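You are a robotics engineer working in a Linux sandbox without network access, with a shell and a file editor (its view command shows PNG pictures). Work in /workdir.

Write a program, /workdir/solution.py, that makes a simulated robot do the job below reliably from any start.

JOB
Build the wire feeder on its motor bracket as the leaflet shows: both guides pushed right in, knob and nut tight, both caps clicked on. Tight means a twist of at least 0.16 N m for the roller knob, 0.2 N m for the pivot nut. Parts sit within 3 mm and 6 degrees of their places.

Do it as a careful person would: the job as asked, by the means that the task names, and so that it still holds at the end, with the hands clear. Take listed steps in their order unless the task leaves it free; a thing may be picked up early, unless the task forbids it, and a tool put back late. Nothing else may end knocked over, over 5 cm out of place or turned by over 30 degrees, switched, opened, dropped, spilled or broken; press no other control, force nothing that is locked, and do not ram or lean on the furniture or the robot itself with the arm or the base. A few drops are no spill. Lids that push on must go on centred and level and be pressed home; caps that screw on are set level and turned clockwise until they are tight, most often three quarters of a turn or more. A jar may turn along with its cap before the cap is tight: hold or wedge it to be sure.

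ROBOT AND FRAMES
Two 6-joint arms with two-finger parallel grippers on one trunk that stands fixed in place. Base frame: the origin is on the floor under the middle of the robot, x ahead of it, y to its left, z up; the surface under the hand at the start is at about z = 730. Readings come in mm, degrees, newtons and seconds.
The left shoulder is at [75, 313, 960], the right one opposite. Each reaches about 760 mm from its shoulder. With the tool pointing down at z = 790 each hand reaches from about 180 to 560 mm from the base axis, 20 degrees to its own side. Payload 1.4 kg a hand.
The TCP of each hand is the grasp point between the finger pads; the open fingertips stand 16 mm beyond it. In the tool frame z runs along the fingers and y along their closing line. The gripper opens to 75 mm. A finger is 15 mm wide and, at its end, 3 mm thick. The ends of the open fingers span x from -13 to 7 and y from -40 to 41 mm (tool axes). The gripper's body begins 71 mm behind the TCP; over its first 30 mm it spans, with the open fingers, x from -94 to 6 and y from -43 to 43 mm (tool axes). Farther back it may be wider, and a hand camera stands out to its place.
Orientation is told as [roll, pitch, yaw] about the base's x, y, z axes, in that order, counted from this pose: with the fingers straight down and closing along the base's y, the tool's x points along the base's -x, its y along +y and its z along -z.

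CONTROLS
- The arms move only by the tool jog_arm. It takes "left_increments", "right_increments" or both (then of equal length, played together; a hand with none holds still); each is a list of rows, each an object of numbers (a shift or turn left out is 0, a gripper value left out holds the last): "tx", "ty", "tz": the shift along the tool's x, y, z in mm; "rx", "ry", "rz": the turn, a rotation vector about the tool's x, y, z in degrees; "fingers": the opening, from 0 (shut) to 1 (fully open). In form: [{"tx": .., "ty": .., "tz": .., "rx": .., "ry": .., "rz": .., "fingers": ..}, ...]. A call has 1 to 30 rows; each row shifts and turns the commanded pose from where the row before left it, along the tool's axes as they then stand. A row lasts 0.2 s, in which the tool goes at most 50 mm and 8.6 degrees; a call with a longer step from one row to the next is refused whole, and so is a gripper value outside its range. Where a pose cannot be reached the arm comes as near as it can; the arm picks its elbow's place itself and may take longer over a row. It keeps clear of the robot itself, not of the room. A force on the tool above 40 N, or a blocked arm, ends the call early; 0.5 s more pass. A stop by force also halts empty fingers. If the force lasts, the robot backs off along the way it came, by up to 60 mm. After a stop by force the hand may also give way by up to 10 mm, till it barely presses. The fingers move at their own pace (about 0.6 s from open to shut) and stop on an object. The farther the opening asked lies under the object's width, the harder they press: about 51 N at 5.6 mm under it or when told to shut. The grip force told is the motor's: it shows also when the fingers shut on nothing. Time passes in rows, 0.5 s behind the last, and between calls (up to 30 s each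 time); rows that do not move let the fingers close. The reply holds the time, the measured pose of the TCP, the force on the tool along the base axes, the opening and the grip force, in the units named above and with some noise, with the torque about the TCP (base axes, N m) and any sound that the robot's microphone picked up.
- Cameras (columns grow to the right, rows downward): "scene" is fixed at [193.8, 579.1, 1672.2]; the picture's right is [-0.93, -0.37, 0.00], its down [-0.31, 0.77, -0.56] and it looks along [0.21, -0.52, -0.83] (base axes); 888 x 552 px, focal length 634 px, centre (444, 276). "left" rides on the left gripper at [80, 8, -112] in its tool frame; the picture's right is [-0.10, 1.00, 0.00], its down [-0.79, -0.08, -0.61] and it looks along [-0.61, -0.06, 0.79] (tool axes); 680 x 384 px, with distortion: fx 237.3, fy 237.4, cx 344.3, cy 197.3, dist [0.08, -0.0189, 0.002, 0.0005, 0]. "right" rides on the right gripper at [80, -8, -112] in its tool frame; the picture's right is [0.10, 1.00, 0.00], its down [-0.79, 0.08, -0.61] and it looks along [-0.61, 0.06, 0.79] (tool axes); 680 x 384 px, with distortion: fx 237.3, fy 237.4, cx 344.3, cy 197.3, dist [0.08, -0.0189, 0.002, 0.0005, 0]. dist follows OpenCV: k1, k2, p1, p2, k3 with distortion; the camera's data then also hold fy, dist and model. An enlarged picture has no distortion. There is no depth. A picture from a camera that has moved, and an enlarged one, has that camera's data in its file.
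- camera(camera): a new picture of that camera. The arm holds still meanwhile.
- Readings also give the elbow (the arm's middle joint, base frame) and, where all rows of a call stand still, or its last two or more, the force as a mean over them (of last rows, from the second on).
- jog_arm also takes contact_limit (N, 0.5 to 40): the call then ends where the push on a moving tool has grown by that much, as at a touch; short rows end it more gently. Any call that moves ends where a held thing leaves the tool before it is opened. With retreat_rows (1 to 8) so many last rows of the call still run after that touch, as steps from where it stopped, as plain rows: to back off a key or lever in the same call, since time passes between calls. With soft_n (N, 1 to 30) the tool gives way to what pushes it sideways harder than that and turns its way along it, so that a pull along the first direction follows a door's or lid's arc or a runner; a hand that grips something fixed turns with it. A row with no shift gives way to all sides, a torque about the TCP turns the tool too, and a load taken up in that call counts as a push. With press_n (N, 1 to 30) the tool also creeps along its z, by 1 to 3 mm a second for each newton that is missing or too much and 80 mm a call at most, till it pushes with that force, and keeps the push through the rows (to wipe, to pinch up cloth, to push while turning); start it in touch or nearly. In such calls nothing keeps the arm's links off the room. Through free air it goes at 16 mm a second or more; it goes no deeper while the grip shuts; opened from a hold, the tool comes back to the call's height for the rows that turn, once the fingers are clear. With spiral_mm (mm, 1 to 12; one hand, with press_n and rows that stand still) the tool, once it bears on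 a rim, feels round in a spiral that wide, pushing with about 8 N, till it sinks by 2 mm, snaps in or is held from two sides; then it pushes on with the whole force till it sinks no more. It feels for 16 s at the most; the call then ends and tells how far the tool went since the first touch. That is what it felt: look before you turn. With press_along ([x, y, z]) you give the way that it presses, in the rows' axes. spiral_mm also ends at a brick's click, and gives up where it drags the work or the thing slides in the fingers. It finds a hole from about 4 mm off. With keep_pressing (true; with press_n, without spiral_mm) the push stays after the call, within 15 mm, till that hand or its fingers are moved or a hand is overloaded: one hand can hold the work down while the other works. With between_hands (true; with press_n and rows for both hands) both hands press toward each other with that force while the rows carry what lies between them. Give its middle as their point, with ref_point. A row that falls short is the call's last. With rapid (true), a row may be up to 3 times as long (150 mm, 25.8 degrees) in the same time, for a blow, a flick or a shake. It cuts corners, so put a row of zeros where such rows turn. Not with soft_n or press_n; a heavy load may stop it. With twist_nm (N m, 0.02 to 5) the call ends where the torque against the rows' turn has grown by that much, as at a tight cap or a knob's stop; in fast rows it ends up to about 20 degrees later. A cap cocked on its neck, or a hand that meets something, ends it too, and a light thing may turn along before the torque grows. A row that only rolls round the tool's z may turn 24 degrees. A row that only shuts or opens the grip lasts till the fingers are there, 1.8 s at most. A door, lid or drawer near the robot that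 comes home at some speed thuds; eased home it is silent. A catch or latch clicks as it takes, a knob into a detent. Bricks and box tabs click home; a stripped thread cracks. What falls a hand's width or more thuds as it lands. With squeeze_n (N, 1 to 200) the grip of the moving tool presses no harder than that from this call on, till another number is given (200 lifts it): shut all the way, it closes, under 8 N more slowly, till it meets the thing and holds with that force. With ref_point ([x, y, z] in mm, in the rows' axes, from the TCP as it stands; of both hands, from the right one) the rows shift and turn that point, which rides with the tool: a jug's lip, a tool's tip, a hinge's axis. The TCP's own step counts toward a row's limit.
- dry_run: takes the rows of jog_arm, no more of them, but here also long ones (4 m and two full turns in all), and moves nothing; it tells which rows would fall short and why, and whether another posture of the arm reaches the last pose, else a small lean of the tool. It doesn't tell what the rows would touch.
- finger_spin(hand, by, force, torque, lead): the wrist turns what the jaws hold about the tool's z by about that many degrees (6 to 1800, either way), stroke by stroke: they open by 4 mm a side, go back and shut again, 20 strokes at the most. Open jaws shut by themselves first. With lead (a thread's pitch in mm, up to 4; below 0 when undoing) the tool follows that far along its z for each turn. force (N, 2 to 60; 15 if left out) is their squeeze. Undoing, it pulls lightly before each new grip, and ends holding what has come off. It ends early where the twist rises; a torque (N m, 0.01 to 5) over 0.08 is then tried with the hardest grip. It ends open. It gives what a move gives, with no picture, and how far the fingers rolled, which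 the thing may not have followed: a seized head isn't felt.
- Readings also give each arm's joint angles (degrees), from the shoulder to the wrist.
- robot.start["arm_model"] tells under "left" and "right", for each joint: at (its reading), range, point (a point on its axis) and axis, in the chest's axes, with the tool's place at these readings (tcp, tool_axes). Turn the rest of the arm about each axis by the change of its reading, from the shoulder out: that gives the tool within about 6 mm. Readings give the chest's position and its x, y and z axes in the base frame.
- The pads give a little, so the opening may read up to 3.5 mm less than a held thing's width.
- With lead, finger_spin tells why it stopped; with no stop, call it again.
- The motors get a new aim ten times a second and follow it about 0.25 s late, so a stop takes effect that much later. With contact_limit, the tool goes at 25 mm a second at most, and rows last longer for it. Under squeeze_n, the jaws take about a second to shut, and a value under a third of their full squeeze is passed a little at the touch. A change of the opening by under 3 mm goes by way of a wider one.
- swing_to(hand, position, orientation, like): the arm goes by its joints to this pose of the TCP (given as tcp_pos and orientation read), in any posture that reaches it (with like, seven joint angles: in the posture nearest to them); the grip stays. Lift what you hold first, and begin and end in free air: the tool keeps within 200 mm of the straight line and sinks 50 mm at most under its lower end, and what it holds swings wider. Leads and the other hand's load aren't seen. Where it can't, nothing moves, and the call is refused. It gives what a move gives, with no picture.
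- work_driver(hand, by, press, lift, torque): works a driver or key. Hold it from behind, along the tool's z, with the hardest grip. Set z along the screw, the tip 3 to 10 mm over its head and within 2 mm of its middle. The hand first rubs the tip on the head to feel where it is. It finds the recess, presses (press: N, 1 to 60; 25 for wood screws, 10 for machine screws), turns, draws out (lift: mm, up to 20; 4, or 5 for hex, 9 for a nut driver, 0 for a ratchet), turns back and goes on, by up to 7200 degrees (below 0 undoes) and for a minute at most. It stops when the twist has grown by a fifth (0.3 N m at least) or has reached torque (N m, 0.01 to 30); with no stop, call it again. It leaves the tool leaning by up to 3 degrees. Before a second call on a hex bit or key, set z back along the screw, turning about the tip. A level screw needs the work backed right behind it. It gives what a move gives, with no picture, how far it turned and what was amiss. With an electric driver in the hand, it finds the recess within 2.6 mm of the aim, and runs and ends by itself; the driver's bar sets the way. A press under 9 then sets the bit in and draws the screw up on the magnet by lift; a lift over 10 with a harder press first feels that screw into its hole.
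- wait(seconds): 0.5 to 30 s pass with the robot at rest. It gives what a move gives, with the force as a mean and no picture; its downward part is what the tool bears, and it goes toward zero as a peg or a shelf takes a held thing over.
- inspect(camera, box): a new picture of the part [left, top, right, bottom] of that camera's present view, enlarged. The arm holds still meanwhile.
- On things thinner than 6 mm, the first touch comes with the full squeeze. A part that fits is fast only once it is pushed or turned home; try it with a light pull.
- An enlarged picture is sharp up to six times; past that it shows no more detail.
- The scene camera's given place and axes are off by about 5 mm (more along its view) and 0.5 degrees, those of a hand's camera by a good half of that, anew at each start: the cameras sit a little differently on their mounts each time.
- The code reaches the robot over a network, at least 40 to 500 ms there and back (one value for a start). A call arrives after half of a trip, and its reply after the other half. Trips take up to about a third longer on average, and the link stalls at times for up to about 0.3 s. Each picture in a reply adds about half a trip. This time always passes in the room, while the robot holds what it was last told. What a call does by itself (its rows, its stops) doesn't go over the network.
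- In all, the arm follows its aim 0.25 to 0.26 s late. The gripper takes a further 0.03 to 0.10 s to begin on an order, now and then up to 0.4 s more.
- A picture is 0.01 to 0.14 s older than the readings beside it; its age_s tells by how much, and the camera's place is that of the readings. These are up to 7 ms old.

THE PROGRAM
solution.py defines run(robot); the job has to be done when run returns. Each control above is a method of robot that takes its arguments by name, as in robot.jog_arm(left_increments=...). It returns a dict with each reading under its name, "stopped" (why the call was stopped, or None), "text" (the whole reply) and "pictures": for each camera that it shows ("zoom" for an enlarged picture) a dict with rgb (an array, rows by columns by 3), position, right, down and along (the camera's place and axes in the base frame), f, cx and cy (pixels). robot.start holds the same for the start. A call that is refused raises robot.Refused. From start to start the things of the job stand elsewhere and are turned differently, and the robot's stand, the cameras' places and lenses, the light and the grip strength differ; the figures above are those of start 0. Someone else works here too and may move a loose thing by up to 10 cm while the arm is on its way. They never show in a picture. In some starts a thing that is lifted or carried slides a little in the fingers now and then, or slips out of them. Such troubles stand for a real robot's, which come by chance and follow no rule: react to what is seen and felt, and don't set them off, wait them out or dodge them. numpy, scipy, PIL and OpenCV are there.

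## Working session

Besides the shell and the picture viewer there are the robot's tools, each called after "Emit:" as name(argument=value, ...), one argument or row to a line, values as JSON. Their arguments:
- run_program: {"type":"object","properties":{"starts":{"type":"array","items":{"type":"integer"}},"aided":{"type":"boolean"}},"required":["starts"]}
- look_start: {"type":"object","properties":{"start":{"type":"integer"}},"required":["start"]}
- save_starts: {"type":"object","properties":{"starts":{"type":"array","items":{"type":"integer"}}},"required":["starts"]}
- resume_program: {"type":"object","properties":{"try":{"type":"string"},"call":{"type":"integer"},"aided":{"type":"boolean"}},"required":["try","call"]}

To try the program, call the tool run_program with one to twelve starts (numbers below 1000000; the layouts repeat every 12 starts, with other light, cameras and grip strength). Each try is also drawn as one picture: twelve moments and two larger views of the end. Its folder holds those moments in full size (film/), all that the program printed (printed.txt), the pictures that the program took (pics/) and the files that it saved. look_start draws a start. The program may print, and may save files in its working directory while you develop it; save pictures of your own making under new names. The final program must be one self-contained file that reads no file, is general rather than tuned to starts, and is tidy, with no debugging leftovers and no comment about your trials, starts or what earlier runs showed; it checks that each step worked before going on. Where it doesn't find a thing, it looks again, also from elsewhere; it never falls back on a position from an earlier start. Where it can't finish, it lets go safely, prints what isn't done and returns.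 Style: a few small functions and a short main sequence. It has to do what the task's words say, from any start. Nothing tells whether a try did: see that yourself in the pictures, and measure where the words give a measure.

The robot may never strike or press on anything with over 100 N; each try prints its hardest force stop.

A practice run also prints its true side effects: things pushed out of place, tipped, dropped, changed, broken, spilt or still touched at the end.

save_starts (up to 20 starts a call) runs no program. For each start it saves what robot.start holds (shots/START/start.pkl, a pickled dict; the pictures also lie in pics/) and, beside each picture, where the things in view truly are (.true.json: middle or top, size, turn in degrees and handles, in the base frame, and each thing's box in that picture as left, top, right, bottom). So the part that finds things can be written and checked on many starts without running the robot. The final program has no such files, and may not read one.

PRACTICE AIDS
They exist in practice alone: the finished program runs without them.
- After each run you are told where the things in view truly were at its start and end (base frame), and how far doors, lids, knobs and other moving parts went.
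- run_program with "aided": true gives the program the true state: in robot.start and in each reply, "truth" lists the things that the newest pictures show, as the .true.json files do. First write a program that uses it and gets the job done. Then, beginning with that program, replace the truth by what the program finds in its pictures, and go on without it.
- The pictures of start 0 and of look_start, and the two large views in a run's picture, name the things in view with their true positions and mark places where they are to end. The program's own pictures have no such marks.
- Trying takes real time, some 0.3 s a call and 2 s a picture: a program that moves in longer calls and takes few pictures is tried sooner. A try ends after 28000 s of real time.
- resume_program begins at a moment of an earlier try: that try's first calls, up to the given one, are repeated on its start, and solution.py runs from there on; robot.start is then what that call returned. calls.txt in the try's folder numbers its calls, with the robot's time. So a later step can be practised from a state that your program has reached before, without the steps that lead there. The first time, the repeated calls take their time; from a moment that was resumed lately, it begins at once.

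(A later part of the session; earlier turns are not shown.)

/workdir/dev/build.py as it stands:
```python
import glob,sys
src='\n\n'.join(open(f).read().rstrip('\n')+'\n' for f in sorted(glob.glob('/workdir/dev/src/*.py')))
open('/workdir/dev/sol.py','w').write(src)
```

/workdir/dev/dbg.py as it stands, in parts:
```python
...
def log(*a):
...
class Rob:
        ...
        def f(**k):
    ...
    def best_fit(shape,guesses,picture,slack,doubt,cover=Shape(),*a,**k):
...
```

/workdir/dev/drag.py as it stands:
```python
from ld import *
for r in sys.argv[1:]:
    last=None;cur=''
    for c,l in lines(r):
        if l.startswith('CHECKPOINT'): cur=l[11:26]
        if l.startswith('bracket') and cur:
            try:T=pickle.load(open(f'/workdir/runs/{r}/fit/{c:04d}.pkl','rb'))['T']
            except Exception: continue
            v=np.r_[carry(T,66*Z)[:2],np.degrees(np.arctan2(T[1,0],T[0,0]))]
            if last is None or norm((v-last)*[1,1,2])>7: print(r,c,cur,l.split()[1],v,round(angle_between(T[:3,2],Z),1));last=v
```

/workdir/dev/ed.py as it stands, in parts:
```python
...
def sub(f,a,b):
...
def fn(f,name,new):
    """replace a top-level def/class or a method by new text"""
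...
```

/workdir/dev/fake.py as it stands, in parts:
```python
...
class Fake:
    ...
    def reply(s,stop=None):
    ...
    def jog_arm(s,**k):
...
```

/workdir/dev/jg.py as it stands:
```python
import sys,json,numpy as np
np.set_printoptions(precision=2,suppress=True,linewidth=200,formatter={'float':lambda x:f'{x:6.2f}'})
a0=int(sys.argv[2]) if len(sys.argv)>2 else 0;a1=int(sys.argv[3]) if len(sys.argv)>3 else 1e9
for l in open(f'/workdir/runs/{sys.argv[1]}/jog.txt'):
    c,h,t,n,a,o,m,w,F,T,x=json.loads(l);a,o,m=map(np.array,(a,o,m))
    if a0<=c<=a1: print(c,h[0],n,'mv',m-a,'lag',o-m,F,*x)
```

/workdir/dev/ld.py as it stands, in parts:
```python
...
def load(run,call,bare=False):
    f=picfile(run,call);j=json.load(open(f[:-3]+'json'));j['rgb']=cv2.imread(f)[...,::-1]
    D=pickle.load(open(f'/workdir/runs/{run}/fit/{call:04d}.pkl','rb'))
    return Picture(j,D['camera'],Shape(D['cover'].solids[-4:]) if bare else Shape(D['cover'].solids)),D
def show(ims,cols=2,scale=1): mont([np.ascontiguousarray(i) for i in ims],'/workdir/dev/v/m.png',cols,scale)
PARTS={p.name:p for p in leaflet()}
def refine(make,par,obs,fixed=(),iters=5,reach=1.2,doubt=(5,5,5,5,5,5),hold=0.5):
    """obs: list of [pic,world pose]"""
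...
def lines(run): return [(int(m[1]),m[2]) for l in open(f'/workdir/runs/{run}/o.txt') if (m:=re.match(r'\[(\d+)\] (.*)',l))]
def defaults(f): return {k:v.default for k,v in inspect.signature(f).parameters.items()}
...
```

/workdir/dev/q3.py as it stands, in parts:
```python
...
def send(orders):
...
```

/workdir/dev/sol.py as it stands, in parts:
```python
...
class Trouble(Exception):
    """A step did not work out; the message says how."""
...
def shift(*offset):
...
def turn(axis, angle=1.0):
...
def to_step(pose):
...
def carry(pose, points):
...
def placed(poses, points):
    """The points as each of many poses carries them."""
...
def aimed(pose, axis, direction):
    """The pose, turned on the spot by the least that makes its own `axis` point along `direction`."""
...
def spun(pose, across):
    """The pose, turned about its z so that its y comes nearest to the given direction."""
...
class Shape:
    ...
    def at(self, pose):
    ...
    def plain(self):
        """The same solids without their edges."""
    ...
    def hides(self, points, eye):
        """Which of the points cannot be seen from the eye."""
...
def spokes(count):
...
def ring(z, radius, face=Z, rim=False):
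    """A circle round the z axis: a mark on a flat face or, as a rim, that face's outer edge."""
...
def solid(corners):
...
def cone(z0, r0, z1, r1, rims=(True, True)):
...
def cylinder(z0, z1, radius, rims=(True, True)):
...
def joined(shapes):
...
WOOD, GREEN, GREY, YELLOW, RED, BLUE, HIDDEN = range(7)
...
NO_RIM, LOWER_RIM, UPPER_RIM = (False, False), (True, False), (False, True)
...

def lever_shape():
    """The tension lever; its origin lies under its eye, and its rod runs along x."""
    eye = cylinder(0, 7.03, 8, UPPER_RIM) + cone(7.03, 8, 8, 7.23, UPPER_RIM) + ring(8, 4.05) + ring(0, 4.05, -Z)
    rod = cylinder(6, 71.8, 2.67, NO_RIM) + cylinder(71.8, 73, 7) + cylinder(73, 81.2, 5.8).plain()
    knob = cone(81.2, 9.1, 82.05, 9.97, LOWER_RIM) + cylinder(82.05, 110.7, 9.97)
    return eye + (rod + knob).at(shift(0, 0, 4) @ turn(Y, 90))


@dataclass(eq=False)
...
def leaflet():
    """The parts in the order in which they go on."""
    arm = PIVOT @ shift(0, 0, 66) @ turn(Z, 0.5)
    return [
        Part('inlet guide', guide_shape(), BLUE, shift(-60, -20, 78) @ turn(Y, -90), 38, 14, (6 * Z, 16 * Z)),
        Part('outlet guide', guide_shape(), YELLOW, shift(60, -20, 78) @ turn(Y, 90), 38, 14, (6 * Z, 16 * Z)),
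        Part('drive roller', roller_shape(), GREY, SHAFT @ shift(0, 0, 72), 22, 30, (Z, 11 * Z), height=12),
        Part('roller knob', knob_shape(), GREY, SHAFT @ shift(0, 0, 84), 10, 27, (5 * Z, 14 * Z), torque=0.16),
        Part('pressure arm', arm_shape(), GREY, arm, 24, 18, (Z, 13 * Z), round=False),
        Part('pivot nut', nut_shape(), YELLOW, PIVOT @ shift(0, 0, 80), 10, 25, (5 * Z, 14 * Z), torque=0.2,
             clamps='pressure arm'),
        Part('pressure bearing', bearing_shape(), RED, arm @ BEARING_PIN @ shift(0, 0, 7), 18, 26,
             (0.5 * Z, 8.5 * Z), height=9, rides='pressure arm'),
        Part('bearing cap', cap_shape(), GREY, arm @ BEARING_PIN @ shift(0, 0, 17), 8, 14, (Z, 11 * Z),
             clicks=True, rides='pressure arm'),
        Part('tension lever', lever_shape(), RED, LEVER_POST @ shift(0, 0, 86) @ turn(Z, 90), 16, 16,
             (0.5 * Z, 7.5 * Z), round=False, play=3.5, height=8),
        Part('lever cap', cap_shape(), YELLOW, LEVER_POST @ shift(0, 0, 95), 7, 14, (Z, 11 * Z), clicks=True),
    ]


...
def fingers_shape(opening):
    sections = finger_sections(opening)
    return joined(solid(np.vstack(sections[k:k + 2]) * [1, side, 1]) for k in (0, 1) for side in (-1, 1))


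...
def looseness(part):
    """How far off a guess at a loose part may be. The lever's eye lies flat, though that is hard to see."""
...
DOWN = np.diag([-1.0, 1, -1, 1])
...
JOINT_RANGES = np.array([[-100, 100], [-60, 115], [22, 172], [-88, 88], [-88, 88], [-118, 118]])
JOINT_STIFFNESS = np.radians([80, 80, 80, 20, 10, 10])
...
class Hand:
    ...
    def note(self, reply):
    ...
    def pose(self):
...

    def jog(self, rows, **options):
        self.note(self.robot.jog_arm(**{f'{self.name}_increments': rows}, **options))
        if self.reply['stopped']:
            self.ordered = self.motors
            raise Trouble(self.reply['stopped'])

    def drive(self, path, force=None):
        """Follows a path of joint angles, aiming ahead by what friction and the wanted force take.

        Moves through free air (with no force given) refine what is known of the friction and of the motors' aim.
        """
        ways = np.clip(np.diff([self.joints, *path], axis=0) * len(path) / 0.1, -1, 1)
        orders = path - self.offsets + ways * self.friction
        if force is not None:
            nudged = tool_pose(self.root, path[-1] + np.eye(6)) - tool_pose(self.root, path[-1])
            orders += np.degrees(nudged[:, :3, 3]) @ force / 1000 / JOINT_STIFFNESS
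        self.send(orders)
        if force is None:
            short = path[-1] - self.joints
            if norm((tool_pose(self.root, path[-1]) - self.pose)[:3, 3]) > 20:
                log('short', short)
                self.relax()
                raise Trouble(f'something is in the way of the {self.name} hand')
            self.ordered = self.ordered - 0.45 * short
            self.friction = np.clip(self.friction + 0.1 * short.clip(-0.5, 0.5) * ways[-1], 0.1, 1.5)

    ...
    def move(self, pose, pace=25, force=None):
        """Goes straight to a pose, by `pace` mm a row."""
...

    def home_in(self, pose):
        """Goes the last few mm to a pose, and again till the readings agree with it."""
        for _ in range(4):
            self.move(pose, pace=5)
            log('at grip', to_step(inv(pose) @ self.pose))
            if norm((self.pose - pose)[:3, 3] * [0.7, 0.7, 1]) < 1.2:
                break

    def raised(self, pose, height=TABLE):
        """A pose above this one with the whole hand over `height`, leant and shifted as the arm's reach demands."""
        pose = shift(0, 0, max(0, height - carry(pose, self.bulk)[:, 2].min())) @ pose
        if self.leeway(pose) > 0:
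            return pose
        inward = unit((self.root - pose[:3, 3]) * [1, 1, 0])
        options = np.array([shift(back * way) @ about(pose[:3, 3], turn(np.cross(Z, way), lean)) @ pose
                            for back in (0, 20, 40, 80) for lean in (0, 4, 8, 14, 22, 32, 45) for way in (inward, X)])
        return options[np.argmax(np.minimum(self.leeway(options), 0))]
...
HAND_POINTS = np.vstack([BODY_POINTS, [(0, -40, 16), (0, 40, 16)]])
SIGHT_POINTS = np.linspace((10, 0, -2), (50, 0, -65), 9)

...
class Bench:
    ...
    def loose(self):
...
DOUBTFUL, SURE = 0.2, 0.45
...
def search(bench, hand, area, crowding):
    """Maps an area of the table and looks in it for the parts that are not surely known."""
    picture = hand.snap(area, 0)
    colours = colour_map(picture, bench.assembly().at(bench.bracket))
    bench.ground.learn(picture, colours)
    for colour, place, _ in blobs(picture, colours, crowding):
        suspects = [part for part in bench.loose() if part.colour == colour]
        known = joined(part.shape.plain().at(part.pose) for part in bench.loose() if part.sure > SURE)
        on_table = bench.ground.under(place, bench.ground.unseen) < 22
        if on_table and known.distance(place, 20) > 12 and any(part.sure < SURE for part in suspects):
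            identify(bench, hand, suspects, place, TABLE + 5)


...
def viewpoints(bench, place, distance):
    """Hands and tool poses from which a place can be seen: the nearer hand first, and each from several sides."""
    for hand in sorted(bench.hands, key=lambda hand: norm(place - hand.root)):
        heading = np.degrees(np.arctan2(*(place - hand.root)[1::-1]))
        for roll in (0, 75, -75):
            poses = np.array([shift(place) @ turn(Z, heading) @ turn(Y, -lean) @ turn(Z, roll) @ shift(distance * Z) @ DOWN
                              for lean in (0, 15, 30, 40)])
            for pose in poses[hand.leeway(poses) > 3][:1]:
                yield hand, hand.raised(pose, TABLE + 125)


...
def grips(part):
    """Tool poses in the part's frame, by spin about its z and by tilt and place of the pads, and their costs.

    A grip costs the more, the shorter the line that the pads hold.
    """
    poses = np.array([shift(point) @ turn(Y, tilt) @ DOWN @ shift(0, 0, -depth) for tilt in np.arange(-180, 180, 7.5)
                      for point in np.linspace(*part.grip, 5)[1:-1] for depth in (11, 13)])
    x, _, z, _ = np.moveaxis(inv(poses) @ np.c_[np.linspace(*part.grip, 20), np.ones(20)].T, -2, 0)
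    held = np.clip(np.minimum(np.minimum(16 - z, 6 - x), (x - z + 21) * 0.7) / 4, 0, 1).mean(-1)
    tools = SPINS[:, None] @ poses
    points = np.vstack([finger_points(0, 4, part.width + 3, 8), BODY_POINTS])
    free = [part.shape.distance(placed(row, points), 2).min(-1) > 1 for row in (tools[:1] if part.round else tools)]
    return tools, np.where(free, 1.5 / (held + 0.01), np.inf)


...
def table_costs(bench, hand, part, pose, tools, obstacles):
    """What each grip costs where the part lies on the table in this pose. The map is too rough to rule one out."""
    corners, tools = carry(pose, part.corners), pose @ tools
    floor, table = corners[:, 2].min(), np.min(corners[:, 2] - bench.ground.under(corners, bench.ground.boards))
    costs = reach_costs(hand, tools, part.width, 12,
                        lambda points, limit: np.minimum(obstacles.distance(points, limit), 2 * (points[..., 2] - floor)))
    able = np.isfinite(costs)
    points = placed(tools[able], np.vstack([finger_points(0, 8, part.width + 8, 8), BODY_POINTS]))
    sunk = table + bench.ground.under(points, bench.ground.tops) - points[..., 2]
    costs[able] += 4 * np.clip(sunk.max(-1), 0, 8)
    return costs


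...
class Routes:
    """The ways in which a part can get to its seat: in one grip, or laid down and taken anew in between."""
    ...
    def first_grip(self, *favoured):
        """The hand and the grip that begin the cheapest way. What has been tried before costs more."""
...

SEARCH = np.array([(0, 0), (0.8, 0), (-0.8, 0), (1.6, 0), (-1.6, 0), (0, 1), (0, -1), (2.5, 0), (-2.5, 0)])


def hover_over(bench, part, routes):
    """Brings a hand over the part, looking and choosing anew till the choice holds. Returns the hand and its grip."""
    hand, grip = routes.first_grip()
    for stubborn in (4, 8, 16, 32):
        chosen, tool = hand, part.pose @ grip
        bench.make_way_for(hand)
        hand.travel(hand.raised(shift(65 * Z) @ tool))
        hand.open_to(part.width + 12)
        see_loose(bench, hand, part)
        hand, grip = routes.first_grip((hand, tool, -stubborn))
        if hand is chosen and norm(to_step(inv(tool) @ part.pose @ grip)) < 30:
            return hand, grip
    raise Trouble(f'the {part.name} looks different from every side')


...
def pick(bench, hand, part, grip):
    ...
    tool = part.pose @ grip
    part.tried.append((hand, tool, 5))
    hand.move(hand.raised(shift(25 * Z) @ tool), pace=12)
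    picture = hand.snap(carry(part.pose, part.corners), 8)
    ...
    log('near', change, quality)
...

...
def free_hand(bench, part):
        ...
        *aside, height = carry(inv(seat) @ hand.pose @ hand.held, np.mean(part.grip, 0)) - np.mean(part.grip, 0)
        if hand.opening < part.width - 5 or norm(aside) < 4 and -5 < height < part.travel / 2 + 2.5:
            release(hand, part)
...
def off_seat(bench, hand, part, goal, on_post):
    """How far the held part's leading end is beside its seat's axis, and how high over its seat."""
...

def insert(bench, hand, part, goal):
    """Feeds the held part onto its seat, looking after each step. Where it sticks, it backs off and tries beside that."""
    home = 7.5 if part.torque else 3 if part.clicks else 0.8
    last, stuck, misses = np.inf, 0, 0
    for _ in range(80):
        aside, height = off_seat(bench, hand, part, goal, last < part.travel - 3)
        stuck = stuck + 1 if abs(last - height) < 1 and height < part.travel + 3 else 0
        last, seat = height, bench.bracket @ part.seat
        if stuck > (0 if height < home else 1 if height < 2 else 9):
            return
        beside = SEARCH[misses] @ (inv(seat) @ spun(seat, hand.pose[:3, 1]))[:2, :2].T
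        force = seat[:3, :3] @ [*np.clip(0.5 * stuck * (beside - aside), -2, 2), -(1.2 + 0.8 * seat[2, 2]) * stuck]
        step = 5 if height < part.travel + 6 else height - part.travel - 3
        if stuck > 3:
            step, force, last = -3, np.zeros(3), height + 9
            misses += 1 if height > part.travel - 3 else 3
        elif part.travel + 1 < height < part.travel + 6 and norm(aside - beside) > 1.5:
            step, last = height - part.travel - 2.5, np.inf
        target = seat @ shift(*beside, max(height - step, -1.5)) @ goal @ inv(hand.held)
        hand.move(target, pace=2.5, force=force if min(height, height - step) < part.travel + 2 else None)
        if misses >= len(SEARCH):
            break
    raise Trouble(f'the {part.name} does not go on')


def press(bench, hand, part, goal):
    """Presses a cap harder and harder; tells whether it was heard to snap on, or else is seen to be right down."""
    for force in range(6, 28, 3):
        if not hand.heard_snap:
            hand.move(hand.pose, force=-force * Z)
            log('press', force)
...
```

```bash
cd /workdir/dev && R=../runs/035_start; python3 mont.py 2 1 ${R}25/fit/0220.jpg ${R}25/fit/0221.jpg ${R}35/fit/0279.jpg ${R}35/fit/0280.jpg; python3 jg.py 035_start25 174 192;  python3 drag.py 035_start25 035_start24 035_start35 | cut -c1-200 | head -20
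```

```text
174 r 3 mv [  0.77   0.19  -0.44   0.28  -0.80  -0.92] lag [  0.32   0.84  -0.51   0.33  -0.01  -0.41] [-1.1, -1.2, 0.1]
177 r 2 mv [  0.19   0.07  -0.09  -0.08   0.19  -0.21] lag [  0.54   0.70  -0.51  -0.64   0.54  -0.51] [-2.4, -2.7, -1.0]
180 r 2 mv [  0.11   0.09  -0.15   0.08  -0.10  -0.29] lag [  0.66   0.59  -0.47  -0.78   0.76  -0.43] [-4.0, -3.0, -0.9]
183 r 2 mv [  0.06   0.07  -0.21   0.18   0.11  -0.14] lag [  0.97   0.33  -0.54  -1.23   1.80  -0.37] [-4.3, -4.8, -2.3]
186 r 2 mv [  0.15  -0.04   0.01  -0.14  -0.13  -0.29] lag [  1.21  -0.72  -0.22  -1.40   3.15  -0.14] [1.0, -3.3, -2.6]
189 r 2 mv [  0.07  -0.16   0.16  -0.12   0.08  -0.01] lag [  1.56  -0.89  -0.26  -1.68   4.22  -0.22] [5.7, -4.7, -3.6]
192 r 2 mv [ -0.55  -0.08   0.28  -0.25  -0.01   0.79] lag [ -0.32  -0.95   0.44  -0.39   0.90   0.59] [4.3, 1.6, -2.0]
035_start25 6  t 4.30 cpu 1.3 left [ 462.81 -117.05  -86.68] 0.8
035_start25 470 pressure arm t  left [ 460.05 -115.9   -90.23] 0.5
035_start24 6  t 6.10 cpu 1.1 left [386.03   3.72  84.65] 4.7
035_start24 8  t 6.10 cpu 1.1 left [408.53  -1.24  84.76] 0.0
035_start24 16  t 6.10 cpu 1.1 left [401.69  -1.31  83.81] 0.5
035_start24 20  t 6.10 cpu 1.1 right [389.97  -1.33  84.01] 2.2
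035_start24 22  t 6.10 cpu 1.1 right [397.82  -5.31  83.87] 0.2
035_start35 6  t 4.30 cpu 1.3 left [425.72 -70.57 -84.51] 1.8
035_start35 8  t 4.30 cpu 1.3 left [421.75 -58.61 -84.46] 0.1
035_start35 21  t 4.30 cpu 1.3 right [425.15 -50.51 -81.55] 1.0
035_start35 23  t 4.30 cpu 1.3 right [423.68 -60.13 -83.37] 0.3
035_start35 279 outlet guide t  right [418.65 -54.68 -84.17] 0.7
```

View /workdir/dev/v/m.png

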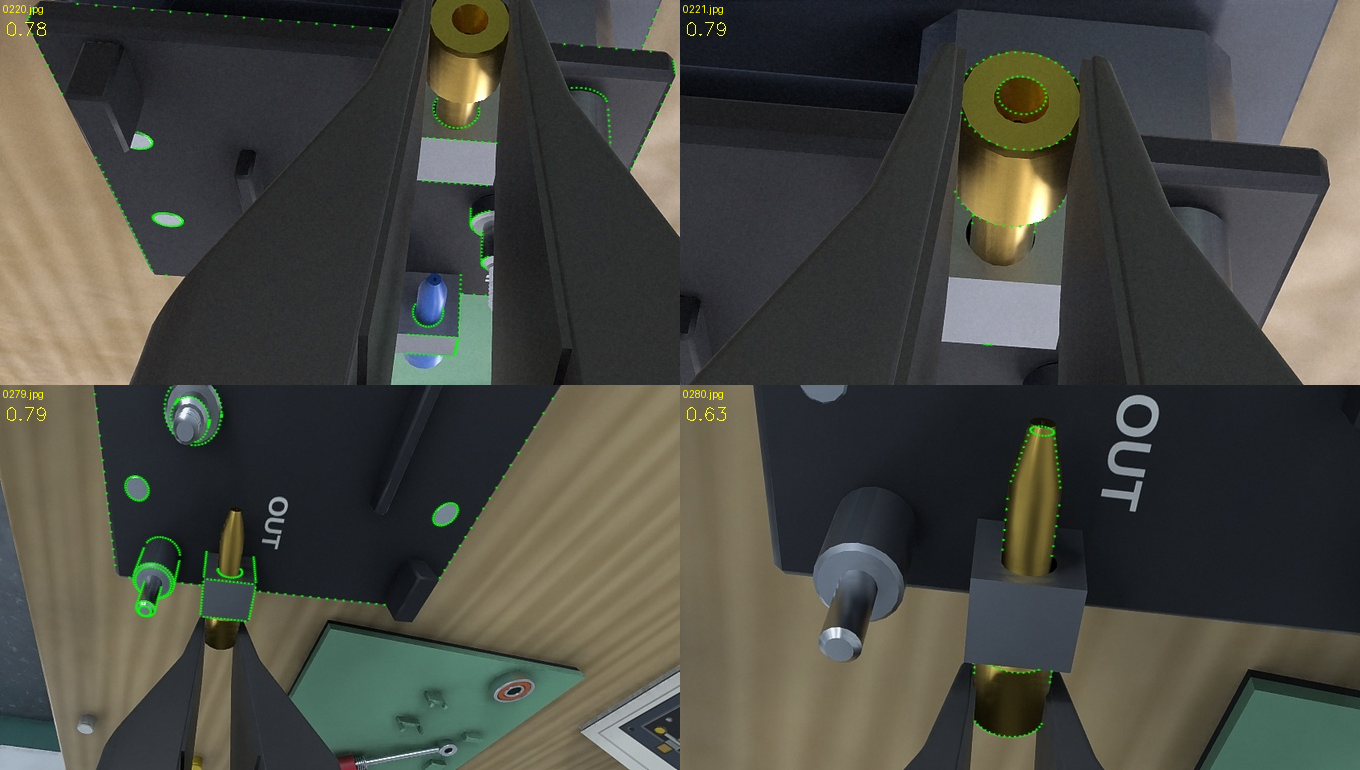

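```bash
cd /workdir/dev && python3 - <<'E'
from ed import *
sub('20_',"""    return joined(solid(np.vstack(sections[k:k + 2]) * [1, side, 1]) for k in (0, 1) for side in (-1, 1))
""","""    fingers = joined(solid(np.vstack(sections[k:k + 2]) * [1, side, 1]) for k in (0, 1) for side in (-1, 1))
    return fingers + solid(list(itertools.product((-94, 6), (-50, 50), (-100, -62))))
""")
E
python3 build.py; cat > q4.py <<'E'
from ld import *
p=PARTS['tension lever']
def make(zb=.8,zt=7.2,rt=7.2,rh=4.05,ri=3.25,zi=7.2,rr=2.67,w0=71.8,k0=81.2,k1=110.7,rk=9.97,rw=7.):
    eye=cone(0,7.2,zb,8,NO_RIM)+cylinder(zb,zt,8)+ring(8,rt,rim=True)+ring(8,rh)+ring(zi,ri)
    rod = cylinder(6, w0, rr, NO_RIM) + cylinder(w0, w0+1.2, rw) + cylinder(w0+1.2, k0, 5.8).plain()
    knob = cone(k0, 9.1, k0+.85, rk, LOWER_RIM) + cylinder(k0+.85, k1, rk)
    return eye + (rod + knob).at(shift(0, 0, 4) @ turn(Y, 90))
if __name__=='__main__':
  S=make();obs=[]
  for d in sorted(glob.glob('/workdir/runs/03[45]_*')):
    r=d.split('/')[-1];cur='';n=0
    for c,l in lines(r):
        if l.startswith('CHECK'): cur=l
        if 'tension' in cur and l.startswith('near') and n<2:
            n+=1;pic,D=load(r,c);T=D['T'];e=pic.camera[:3,3];out=[]
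            for sh in (p.shape,S):
                F=[]
                for k in (-.08,-.04,0,.04,.08):
                  for pitch in (0,1):
                    G=shift((T[:3,3]-e)*k)@T
                    if pitch: G=aimed(G,X,carry(T,95*X)-G[:3,3])
                    F.append(best_fit(sh,[G],pic,2,looseness(p),grain=.6))
                b=max(F,key=lambda f:f[1]);out+=[b[0][2,3],b[1]]
            print(r,c,np.array([T[2,3],D['q']]+out),b[0][2,0].round(2));obs.append([pic,b[0],(5,5,5,.1,5,5),r,c])
  pickle.dump([o[1:] for o in obs],open('q4.pkl','wb'))
  refine(make,defaults(make),obs)
E
python3 q4.py
```

```text
034_start1 824 [732.03   0.52 728.51   0.49 728.57   0.5 ] 0.04
034_start1 854 [726.32   0.59 728.94   0.6  728.74   0.6 ] 0.07
034_start3 817 [740.16   0.5  740.07   0.5  739.8    0.51] -0.0
034_start9 813 [728.72   0.49 728.83   0.49 729.81   0.43] 0.07
035_start24 976 [711.58   0.66 711.37   0.65 717.28   0.6 ] 0.12
035_start24 981 [714.81   0.56 709.45   0.58 709.86   0.54] 0.17
035_start25 815 [716.9    0.47 710.27   0.56 712.41   0.52] 0.12
035_start25 820 [728.62   0.48 729.22   0.5  728.55   0.44] 0.07
035_start27 854 [730.88   0.53 730.92   0.52 731.18   0.49] 0.02
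035_start28 1094 [728.94   0.52 729.03   0.52 729.47   0.5 ] 0.05
035_start29 929 [732.46   0.54 732.1    0.55 732.96   0.52] -0.01
035_start29 1002 [734.4    0.54 733.07   0.57 733.72   0.56] -0.02
035_start30 833 [731.21   0.52 730.64   0.53 730.56   0.5 ] 0.06
035_start30 850 [724.72   0.52 724.2    0.51 724.54   0.56] 0.07
035_start31 878 [726.6    0.47 726.8    0.47 729.15   0.47] 0.05
035_start31 889 [722.15   0.61 720.92   0.66 722.45   0.57] 0.06
035_start32 875 [727.59   0.53 734.92   0.56 736.53   0.55] -0.06
035_start32 981 [739.58   0.42 739.34   0.43 739.27   0.38] 0.05
035_start33 824 [730.81   0.5  730.64   0.51 731.17   0.5 ] 0.05
035_start33 845 [721.14   0.6  721.89   0.61 722.8    0.59] 0.1
035_start34 846 [732.95   0.47 733.02   0.47 727.71   0.45] 0.12
035_start35 898 [738.87   0.47 735.05   0.5  735.46   0.5 ] -0.04
035_start35 919 [722.56   0.78 721.97   0.79 722.92   0.68] 0.05
rms,q [0.15 0.62] zb=-0.08 zt=7.01 rt=7.35 rh=4.19 ri=3.55 zi=7.15 rr=2.57 w0=74.32 k0=84.11 k1=114.14 rk=10.28 rw=7.22
```

```bash
cd /workdir/dev && sed -i 's/def make(zb=.8,zt=7.2,rt=7.2,rh=4.05,ri=3.25,zi=7.2,/def make(re=7.5,zb=.3,zt=7.2,rt=6.8,rh=3.9,ri=3.3,zi=7.3,/; s/cone(0,7.2,zb,8,NO_RIM)+cylinder(zb,zt,8)/cylinder(zb,zt,re)/; s/rr=2.67/rr=2.5/; s/refine(make,defaults(make),obs)/refine(make,defaults(make),obs,fixed=("rk",))/' q4.py && python3 q4.py; grep -h -A3 'near' ../runs/035_*/o.txt | head -0; for r in ../runs/035_*; do awk '/CHECKPOINT/{p=$3" "$4} /\] closed/{print p,$3}' $r/o.txt; done | sort | awk '{k=$1" "$2; a[k]=a[k]" "$3} END{for(k in a)print k,a[k]}' | sed 's/0 / /g' | cut -c1-130
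```

```text
034_start1 824 [732.03   0.52 728.51   0.49 728.45   0.51] 0.03
034_start1 854 [726.32   0.59 728.94   0.6  730.88   0.65] 0.06
034_start3 817 [740.16   0.5  740.07   0.5  739.08   0.54] -0.04
034_start9 813 [728.72   0.49 728.83   0.49 730.13   0.45] 0.07
035_start24 976 [711.58   0.66 711.37   0.65 724.95   0.63] 0.06
035_start24 981 [714.81   0.56 709.45   0.58 725.25   0.57] 0.07
035_start25 815 [716.9    0.47 710.27   0.56 722.84   0.53] 0.1
035_start25 820 [728.62   0.48 729.22   0.5  731.5    0.56] 0.05
035_start27 854 [730.88   0.53 730.92   0.52 739.45   0.62] -0.06
035_start28 1094 [728.94   0.52 729.03   0.52 732.19   0.57] 0.04
035_start29 929 [732.46   0.54 732.1    0.55 739.18   0.63] -0.04
035_start29 1002 [734.4    0.54 733.07   0.57 739.52   0.67] -0.04
035_start30 833 [731.21   0.52 730.64   0.53 730.26   0.51] 0.05
035_start30 850 [724.72   0.52 724.2    0.51 728.47   0.73] 0.05
035_start31 878 [726.6    0.47 726.8    0.47 727.31   0.53] 0.06
035_start31 889 [722.15   0.61 720.92   0.66 728.7    0.69] 0.07
035_start32 875 [727.59   0.53 734.92   0.56 741.04   0.66] -0.07
035_start32 981 [739.58   0.42 739.34   0.43 728.02   0.43] 0.13
035_start33 824 [730.81   0.5  730.64   0.51 730.99   0.56] 0.04
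035_start33 845 [721.14   0.6  721.89   0.61 729.74   0.69] 0.06
035_start34 846 [732.95   0.47 733.02   0.47 732.76   0.52] 0.02
035_start35 898 [738.87   0.47 735.05   0.5  738.56   0.55] 0.01
035_start35 919 [722.56   0.78 721.97   0.79 729.57   0.76] 0.06
rms,q [0.15 0.67] re=7.39 zb=0.16 zt=7.08 rt=6.91 rh=3.93 ri=3.34 zi=7.19 rr=2.34 w0=72.04 k0=81.41 k1=110.77 rk=9.97 rw=6.94
pressure arm  17.1 17.3 17.3 17.4 17.4 17.5 17.5 17.6 17.6 17.7 17.8 18.10
tension lever  12.7 12.8 12.8 12.8 12.9 12.9 12.9 12.9 13.0 13.0 13.0 13.0 13.1 13.2 13.2 13.3 13.3 13.5 13.6 13.7 13.7 13.9 13.9 
bearing cap  12.5 12.9 13.0 13.0 13.0 13.1 13.2 13.2 13.2 13.3 13.3 13.3 13.40
roller knob  25.1 25.2 25.2 25.3 25.3 25.4 25.4 25.5 25.5 25.5 25.6 25.7 25.70
drive roller  28.1 28.2 28.2 28.3 28.4 28.4 28.6 28.7 28.8 28.8 28.9 28.90
pivot nut  23.0 23.1 23.2 23.3 23.5 23.5 23.5 23.6 23.7 23.8 23.8 23.80
inlet guide  12.4 12.5 12.5 12.5 12.5 12.5 12.6 12.6 12.6 12.7 12.7 12.7 12.7 12.8 12.9 12.90
lever cap  12.9 13.0 13.2 13.3 13.3 13.30
pressure bearing  24.1 24.4 24.4 24.5 24.6 24.6 24.6 24.7 24.7 24.7 24.8 24.80
outlet guide  12.2 12.4 12.4 12.4 12.4 12.5 12.5 12.5 12.5 12.5 12.5 12.5 12.6 12.6 12.6 12.6 12.7 12.70
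```

```bash
cd /workdir/dev && python3 - <<'E'
from ed import *
fn('20_','lever_shape','''
def lever_shape():
    """The tension lever; its origin lies under its eye, and its rod runs along x."""
    eye = cylinder(0.1, 7.1, 7.45) + ring(8, 6.9, rim=True) + ring(8, 3.93) + ring(7.2, 3.34)
    rod = cylinder(6, 72, 2.35, NO_RIM) + cylinder(72, 73.2, 6.95) + cylinder(73.2, 81.4, 5.8).plain()
    knob = cone(81.4, 9.1, 82.25, 9.97, LOWER_RIM) + cylinder(82.25, 110.8, 9.97)
    return eye + (rod + knob).at(shift(0, 0, 4) @ turn(Y, 90))
''')
sub('20_',"turn(Z, 90), 16, 16,","turn(Z, 90), 16, 15,")
fn('40_','jog','''
    def jog(self, rows, **options):
        self.note(self.robot.jog_arm(**{f'{self.name}_increments': rows}, **options))
        if self.reply['stopped'] or 'out of reach' in self.reply['text']:
            self.ordered = self.motors
            raise Trouble(self.reply['stopped'] or f'the {self.name} hand fell short')
''')
sub('40_',"""            orders += np.degrees(nudged[:, :3, 3]) @ force / 1000 / JOINT_STIFFNESS
        self.send(orders)""","""            orders += np.resize(force, (len(path), 3)) @ np.degrees(nudged[:, :3, 3]).T / 1000 / JOINT_STIFFNESS
        self.send(np.clip(orders, *(JOINT_RANGES + [1.5, -1.5]).T))""")
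sub('40_',"aiming ahead by what friction and the wanted force take.","aiming ahead by what friction and the wanted force (or cycle of forces) take.")
fn('40_','home_in','''
    def home_in(self, pose):
        """Goes the last few mm to a pose, and again till the readings agree with it; eases off what it lands on."""
        above = np.inf
        for _ in range(3):
            self.move(pose, pace=5)
            log('at grip', to_step(inv(pose) @ self.pose))
            off = (self.pose - pose)[:3, 3]
            if norm(off * [0.7, 0.7, 1]) < 1.2:
                return
            if 4 < off[2] and 4 < above < np.inf:
                raise Trouble('the fingers have landed on something')
            above = min(above, off[2])
        if above > 1.2:
            self.move(shift(above * Z) @ self.pose)
''')
sub('40_',"SIGHT_POINTS =","CAMERA_PLACE = np.array([80.0, 0, -112])\nSIGHT_POINTS =")
sub('60_',"""    A grip costs the more, the shorter the line that the pads hold.
""","""    A grip costs the more, the shorter the line that the pads hold, and if the fingers hide a long part's far end.
""")
sub('60_',"""    return tools, np.where(free, 1.5 / (held + 0.01), np.inf)
""","""    hidden = fingers_shape(part.width).hides(placed(inv(tools), 0.7 * part.middle[None]).reshape(-1, 3), CAMERA_PLACE)
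    return tools, np.where(free, 1.2 / (held + 0.01) ** 2, np.inf) + 8 * hidden.reshape(tools.shape[:2])
""")
sub('60_',"2 * (points[..., 2] - floor)))","2 * (points[..., 2] - floor + 1)))")
sub('55_',"for part in bench.loose() if part.sure > SURE)","for part in bench.loose()\n                       if part.sure > SURE and colour in (GREY, part.colour))")
sub('55_',"""            poses = np.array([shift(place) @ turn(Z, heading) @ turn(Y, -lean) @ turn(Z, roll) @ shift(distance * Z) @ DOWN
                              for lean in (0, 15, 30, 40)])""","""            poses = np.array([shift(place) @ turn(Z, heading) @ turn(Y, -lean) @ turn(Z, roll) @ DOWN
                              @ shift(0.45 * distance - 30, 0, -distance) for lean in (0, 15, -15, 30, 40)])""")
sub('70_',"""    for stubborn in (4, 8, 16, 32):
        chosen, tool = hand, part.pose @ grip
""","""    for stubborn in (8, 16, 32, 64):
        chosen, tool = hand, part.pose @ grip
        part.tried.append((hand, tool, 4))
""")
sub('70_',"    part.tried.append((hand, tool, 5))\n","")
sub('70_',"""        if hand.opening < part.width - 5 or norm(aside) < 4 and -5 < height < part.travel / 2 + 2.5:""",
"""        if hand.opening < part.width - 5 or norm(aside) < 4 and -5 < height < 2.5 + part.round * part.travel / 2:""")
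sub('70_',"(2.5, 0), (-2.5, 0)])\n","(2.5, 0), (-2.5, 0)])\nTWISTS = (0, 2.5, -2.5, 5, -5)\n")
fn('70_','insert','''
def insert(bench, hand, part, goal):
    """Feeds the held part onto its seat, looking after each step.

    Where it misses, it backs off and tries beside that; where it binds, it is wiggled, and then turned a little.
    """
    home = 7.5 if part.torque else 3 if part.clicks else 0.8
    last, stuck, misses, jams = np.inf, 0, 0, 0
    for _ in range(80):
        aside, height = off_seat(bench, hand, part, goal, last < part.travel - 3)
        stuck = stuck + 1 if abs(last - height) < 1 and height < part.travel + 3 else 0
        last, entered, seat = height, height < part.travel - 3, bench.bracket @ part.seat
        if stuck > (0 if height < home else 1 if height < 2 else 3 if height < 4.5 else 9):
            return
        if misses == len(SEARCH) or jams == (2 if part.round else len(TWISTS)):
            break
        beside, twisted = SEARCH[misses] @ (inv(seat) @ spun(seat, hand.pose[:3, 1]))[:2, :2].T, turn(Z, TWISTS[jams])
        force = np.r_[np.clip(0.5 * stuck * (beside - aside), -2, 2), -(1.2 + 0.8 * seat[2, 2]) * stuck]
        step, pace = 5 if height < part.travel + 6 else height - part.travel - 3, 2.5
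        if stuck > 3:
            step, force, last = -3, np.zeros(3), height + 9
            misses, jams = misses + (not entered), jams + entered
        elif stuck > 1 and entered:
            force, pace = force + 2.5 * spokes(8), 0.33
        elif part.travel + 1 < height < part.travel + 6 and norm(aside - beside) > 1.5:
            step, last = height - part.travel - 2.5, np.inf
        target = seat @ shift(*beside, max(height - step, -1.5)) @ twisted @ goal @ inv(hand.held)
        hand.move(target, pace, force @ seat[:3, :3].T if min(height, height - step) < part.travel + 2 else None)
    raise Trouble(f'the {part.name} does not go on')
''')
sub('/workdir/dev/ld.py','solids[-4:]','solids[-5:]')
E
python3 build.py; cat > q5.py <<'E'
from ld import *
run=sys.argv[1]
for d in sorted(glob.glob(f'/workdir/runs/{run}_*')):
    r=d.split('/')[-1];seen=set();out=[]
    sol.log=lambda *a:out.append(f'{a[1].split()[-1][:3]} {a[2]:.0f} {a[9]}/{a[11]:.0f}/{a[12]}')
    for c,l in lines(r):
        n=[k for k in PARTS if l.startswith('CHECKPOINT '+k)]
        if n and n[0] not in seen:
            seen.add(n[0]);b=pickle.load(gzip.open(f'{d}/ck_{c}.pkl','rb'))[0]
            i=list(PARTS).index(n[0]);p=PARTS[n[0]];p.pose,p.seat,p.tried=b.parts[i].pose,b.parts[i].seat,[];b.parts[i]=p
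            try: Routes(b,p).first_grip()
            except Trouble: pass
    print(r[-2:],' | '.join(out))
E
python3 q5.py 035
```

```text
24 gui 8 0/-98/2 | gui 23 180/82/4 | rol 8 45/-30/4 | kno 4 300/0/1 | arm 8 0/-8/3 | nut 4 120/-15/2 | bea 16 270/-30/5 | cap 5 0/0/2 | lev 50 150/-22/5 | cap 7 0/0/2
25 gui 5 180/68/4 | gui 5 180/68/4 | rol 5 30/0/2 | kno 3 15/0/1 | arm 16 165/22/4 | nut 5 330/-22/2 | bea 12 75/0/5 | cap 6 345/0/2 | lev 11 0/8/3
26 gui 5 180/68/4 | gui 5 180/68/4 | rol 9 315/-30/4 | kno 3 0/0/1 | arm 27 0/15/2
27 gui 7 180/75/4 | gui 16 0/-112/3 | rol 6 15/0/2 | kno 5 45/8/2 | arm 6 0/0/3 | nut 5 285/-15/2 | bea 12 255/8/5 | cap 5 0/0/2 | lev 9 150/0/4 | cap 8 105/8/3
28 gui 21 0/-90/0 | gui 3 0/-90/2 | rol 6 270/-15/3 | kno 4 300/0/1 | arm 7 0/-15/4 | nut 5 285/-22/2 | bea 16 165/15/5 | cap 50 30/-150/0 | lev 7 0/0/3 | cap 6 30/0/2
29 gui 7 180/68/4 | gui 5 180/68/4 | rol 11 255/-38/4 | kno 4 345/0/1 | arm 8 165/8/3 | nut 5 135/-22/2 | bea 18 0/-15/5 | cap 8 285/-15/3 | lev 9 0/-15/3 | cap 6 285/0/3
30 gui 5 180/75/4 | gui 11 180/90/5 | rol 7 0/-22/3 | kno 5 30/-15/2 | arm 21 15/-15/5 | nut 5 225/-22/2 | bea 13 345/0/5 | cap 6 330/-8/3 | lev 45 210/-30/5
31 gui 5 180/75/4 | gui 4 0/-82/2 | rol 7 0/-38/2 | kno 6 0/-15/2 | arm 30 165/-22/3 | nut 7 30/-30/2 | bea 25 15/-15/5 | cap 9 300/-15/3 | lev 10 0/-8/3 | cap 6 0/0/2
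32 gui 4 180/75/4 | gui 7 0/-90/2 | rol 6 135/0/2 | kno 3 105/0/1 | arm 8 195/-8/3 | nut 5 345/-22/2 | bea 12 45/0/5 | cap 10 180/22/3 | lev 39 0/-45/5
33 gui 5 180/68/4 | gui 3 0/-90/2 | rol 7 330/8/3 | kno 3 75/0/1 | arm 8 165/-8/3 | nut 7 240/-30/2 | bea 14 195/8/5 | cap 5 315/0/2 | lev 17 150/8/5
34 gui 4 180/75/4 | gui 3 0/-82/2 | rol 6 15/0/2 | kno 7 180/30/4 | arm 7 165/8/3 | nut 4 0/-15/0 | bea 14 165/0/5 | cap 14 315/22/3 | lev 9 195/0/3 | cap 6 0/0/2
35 gui 28 0/-135/5 | gui 6 0/-98/2 | rol 6 15/-15/3 | kno 4 330/0/1 | arm 10 165/8/3 | nut 11 285/-45/2 | bea 37 210/-30/5 | cap 5 0/0/2 | lev 73 150/-30/5
```

```bash
cd /workdir/dev && python3 build.py && cp main1.py ../solution.py && cat ../solution.py && wc -l src/*
```

```text
import sys; sys.path.insert(0,'/workdir/dev')
from dbg import *
run=guarded(sol.run)
   82 src/00_base.py
  130 src/10_shapes.py
  148 src/20_things.py
  112 src/30_fit.py
   39 src/35_search.py
   98 src/37_colour.py
  223 src/40_arm.py
   36 src/45_ground.py
  168 src/50_bench.py
  152 src/55_look.py
  155 src/60_plan.py
  190 src/70_work.py
   93 src/80_screw.py
   58 src/90_main.py
 1684 total
```

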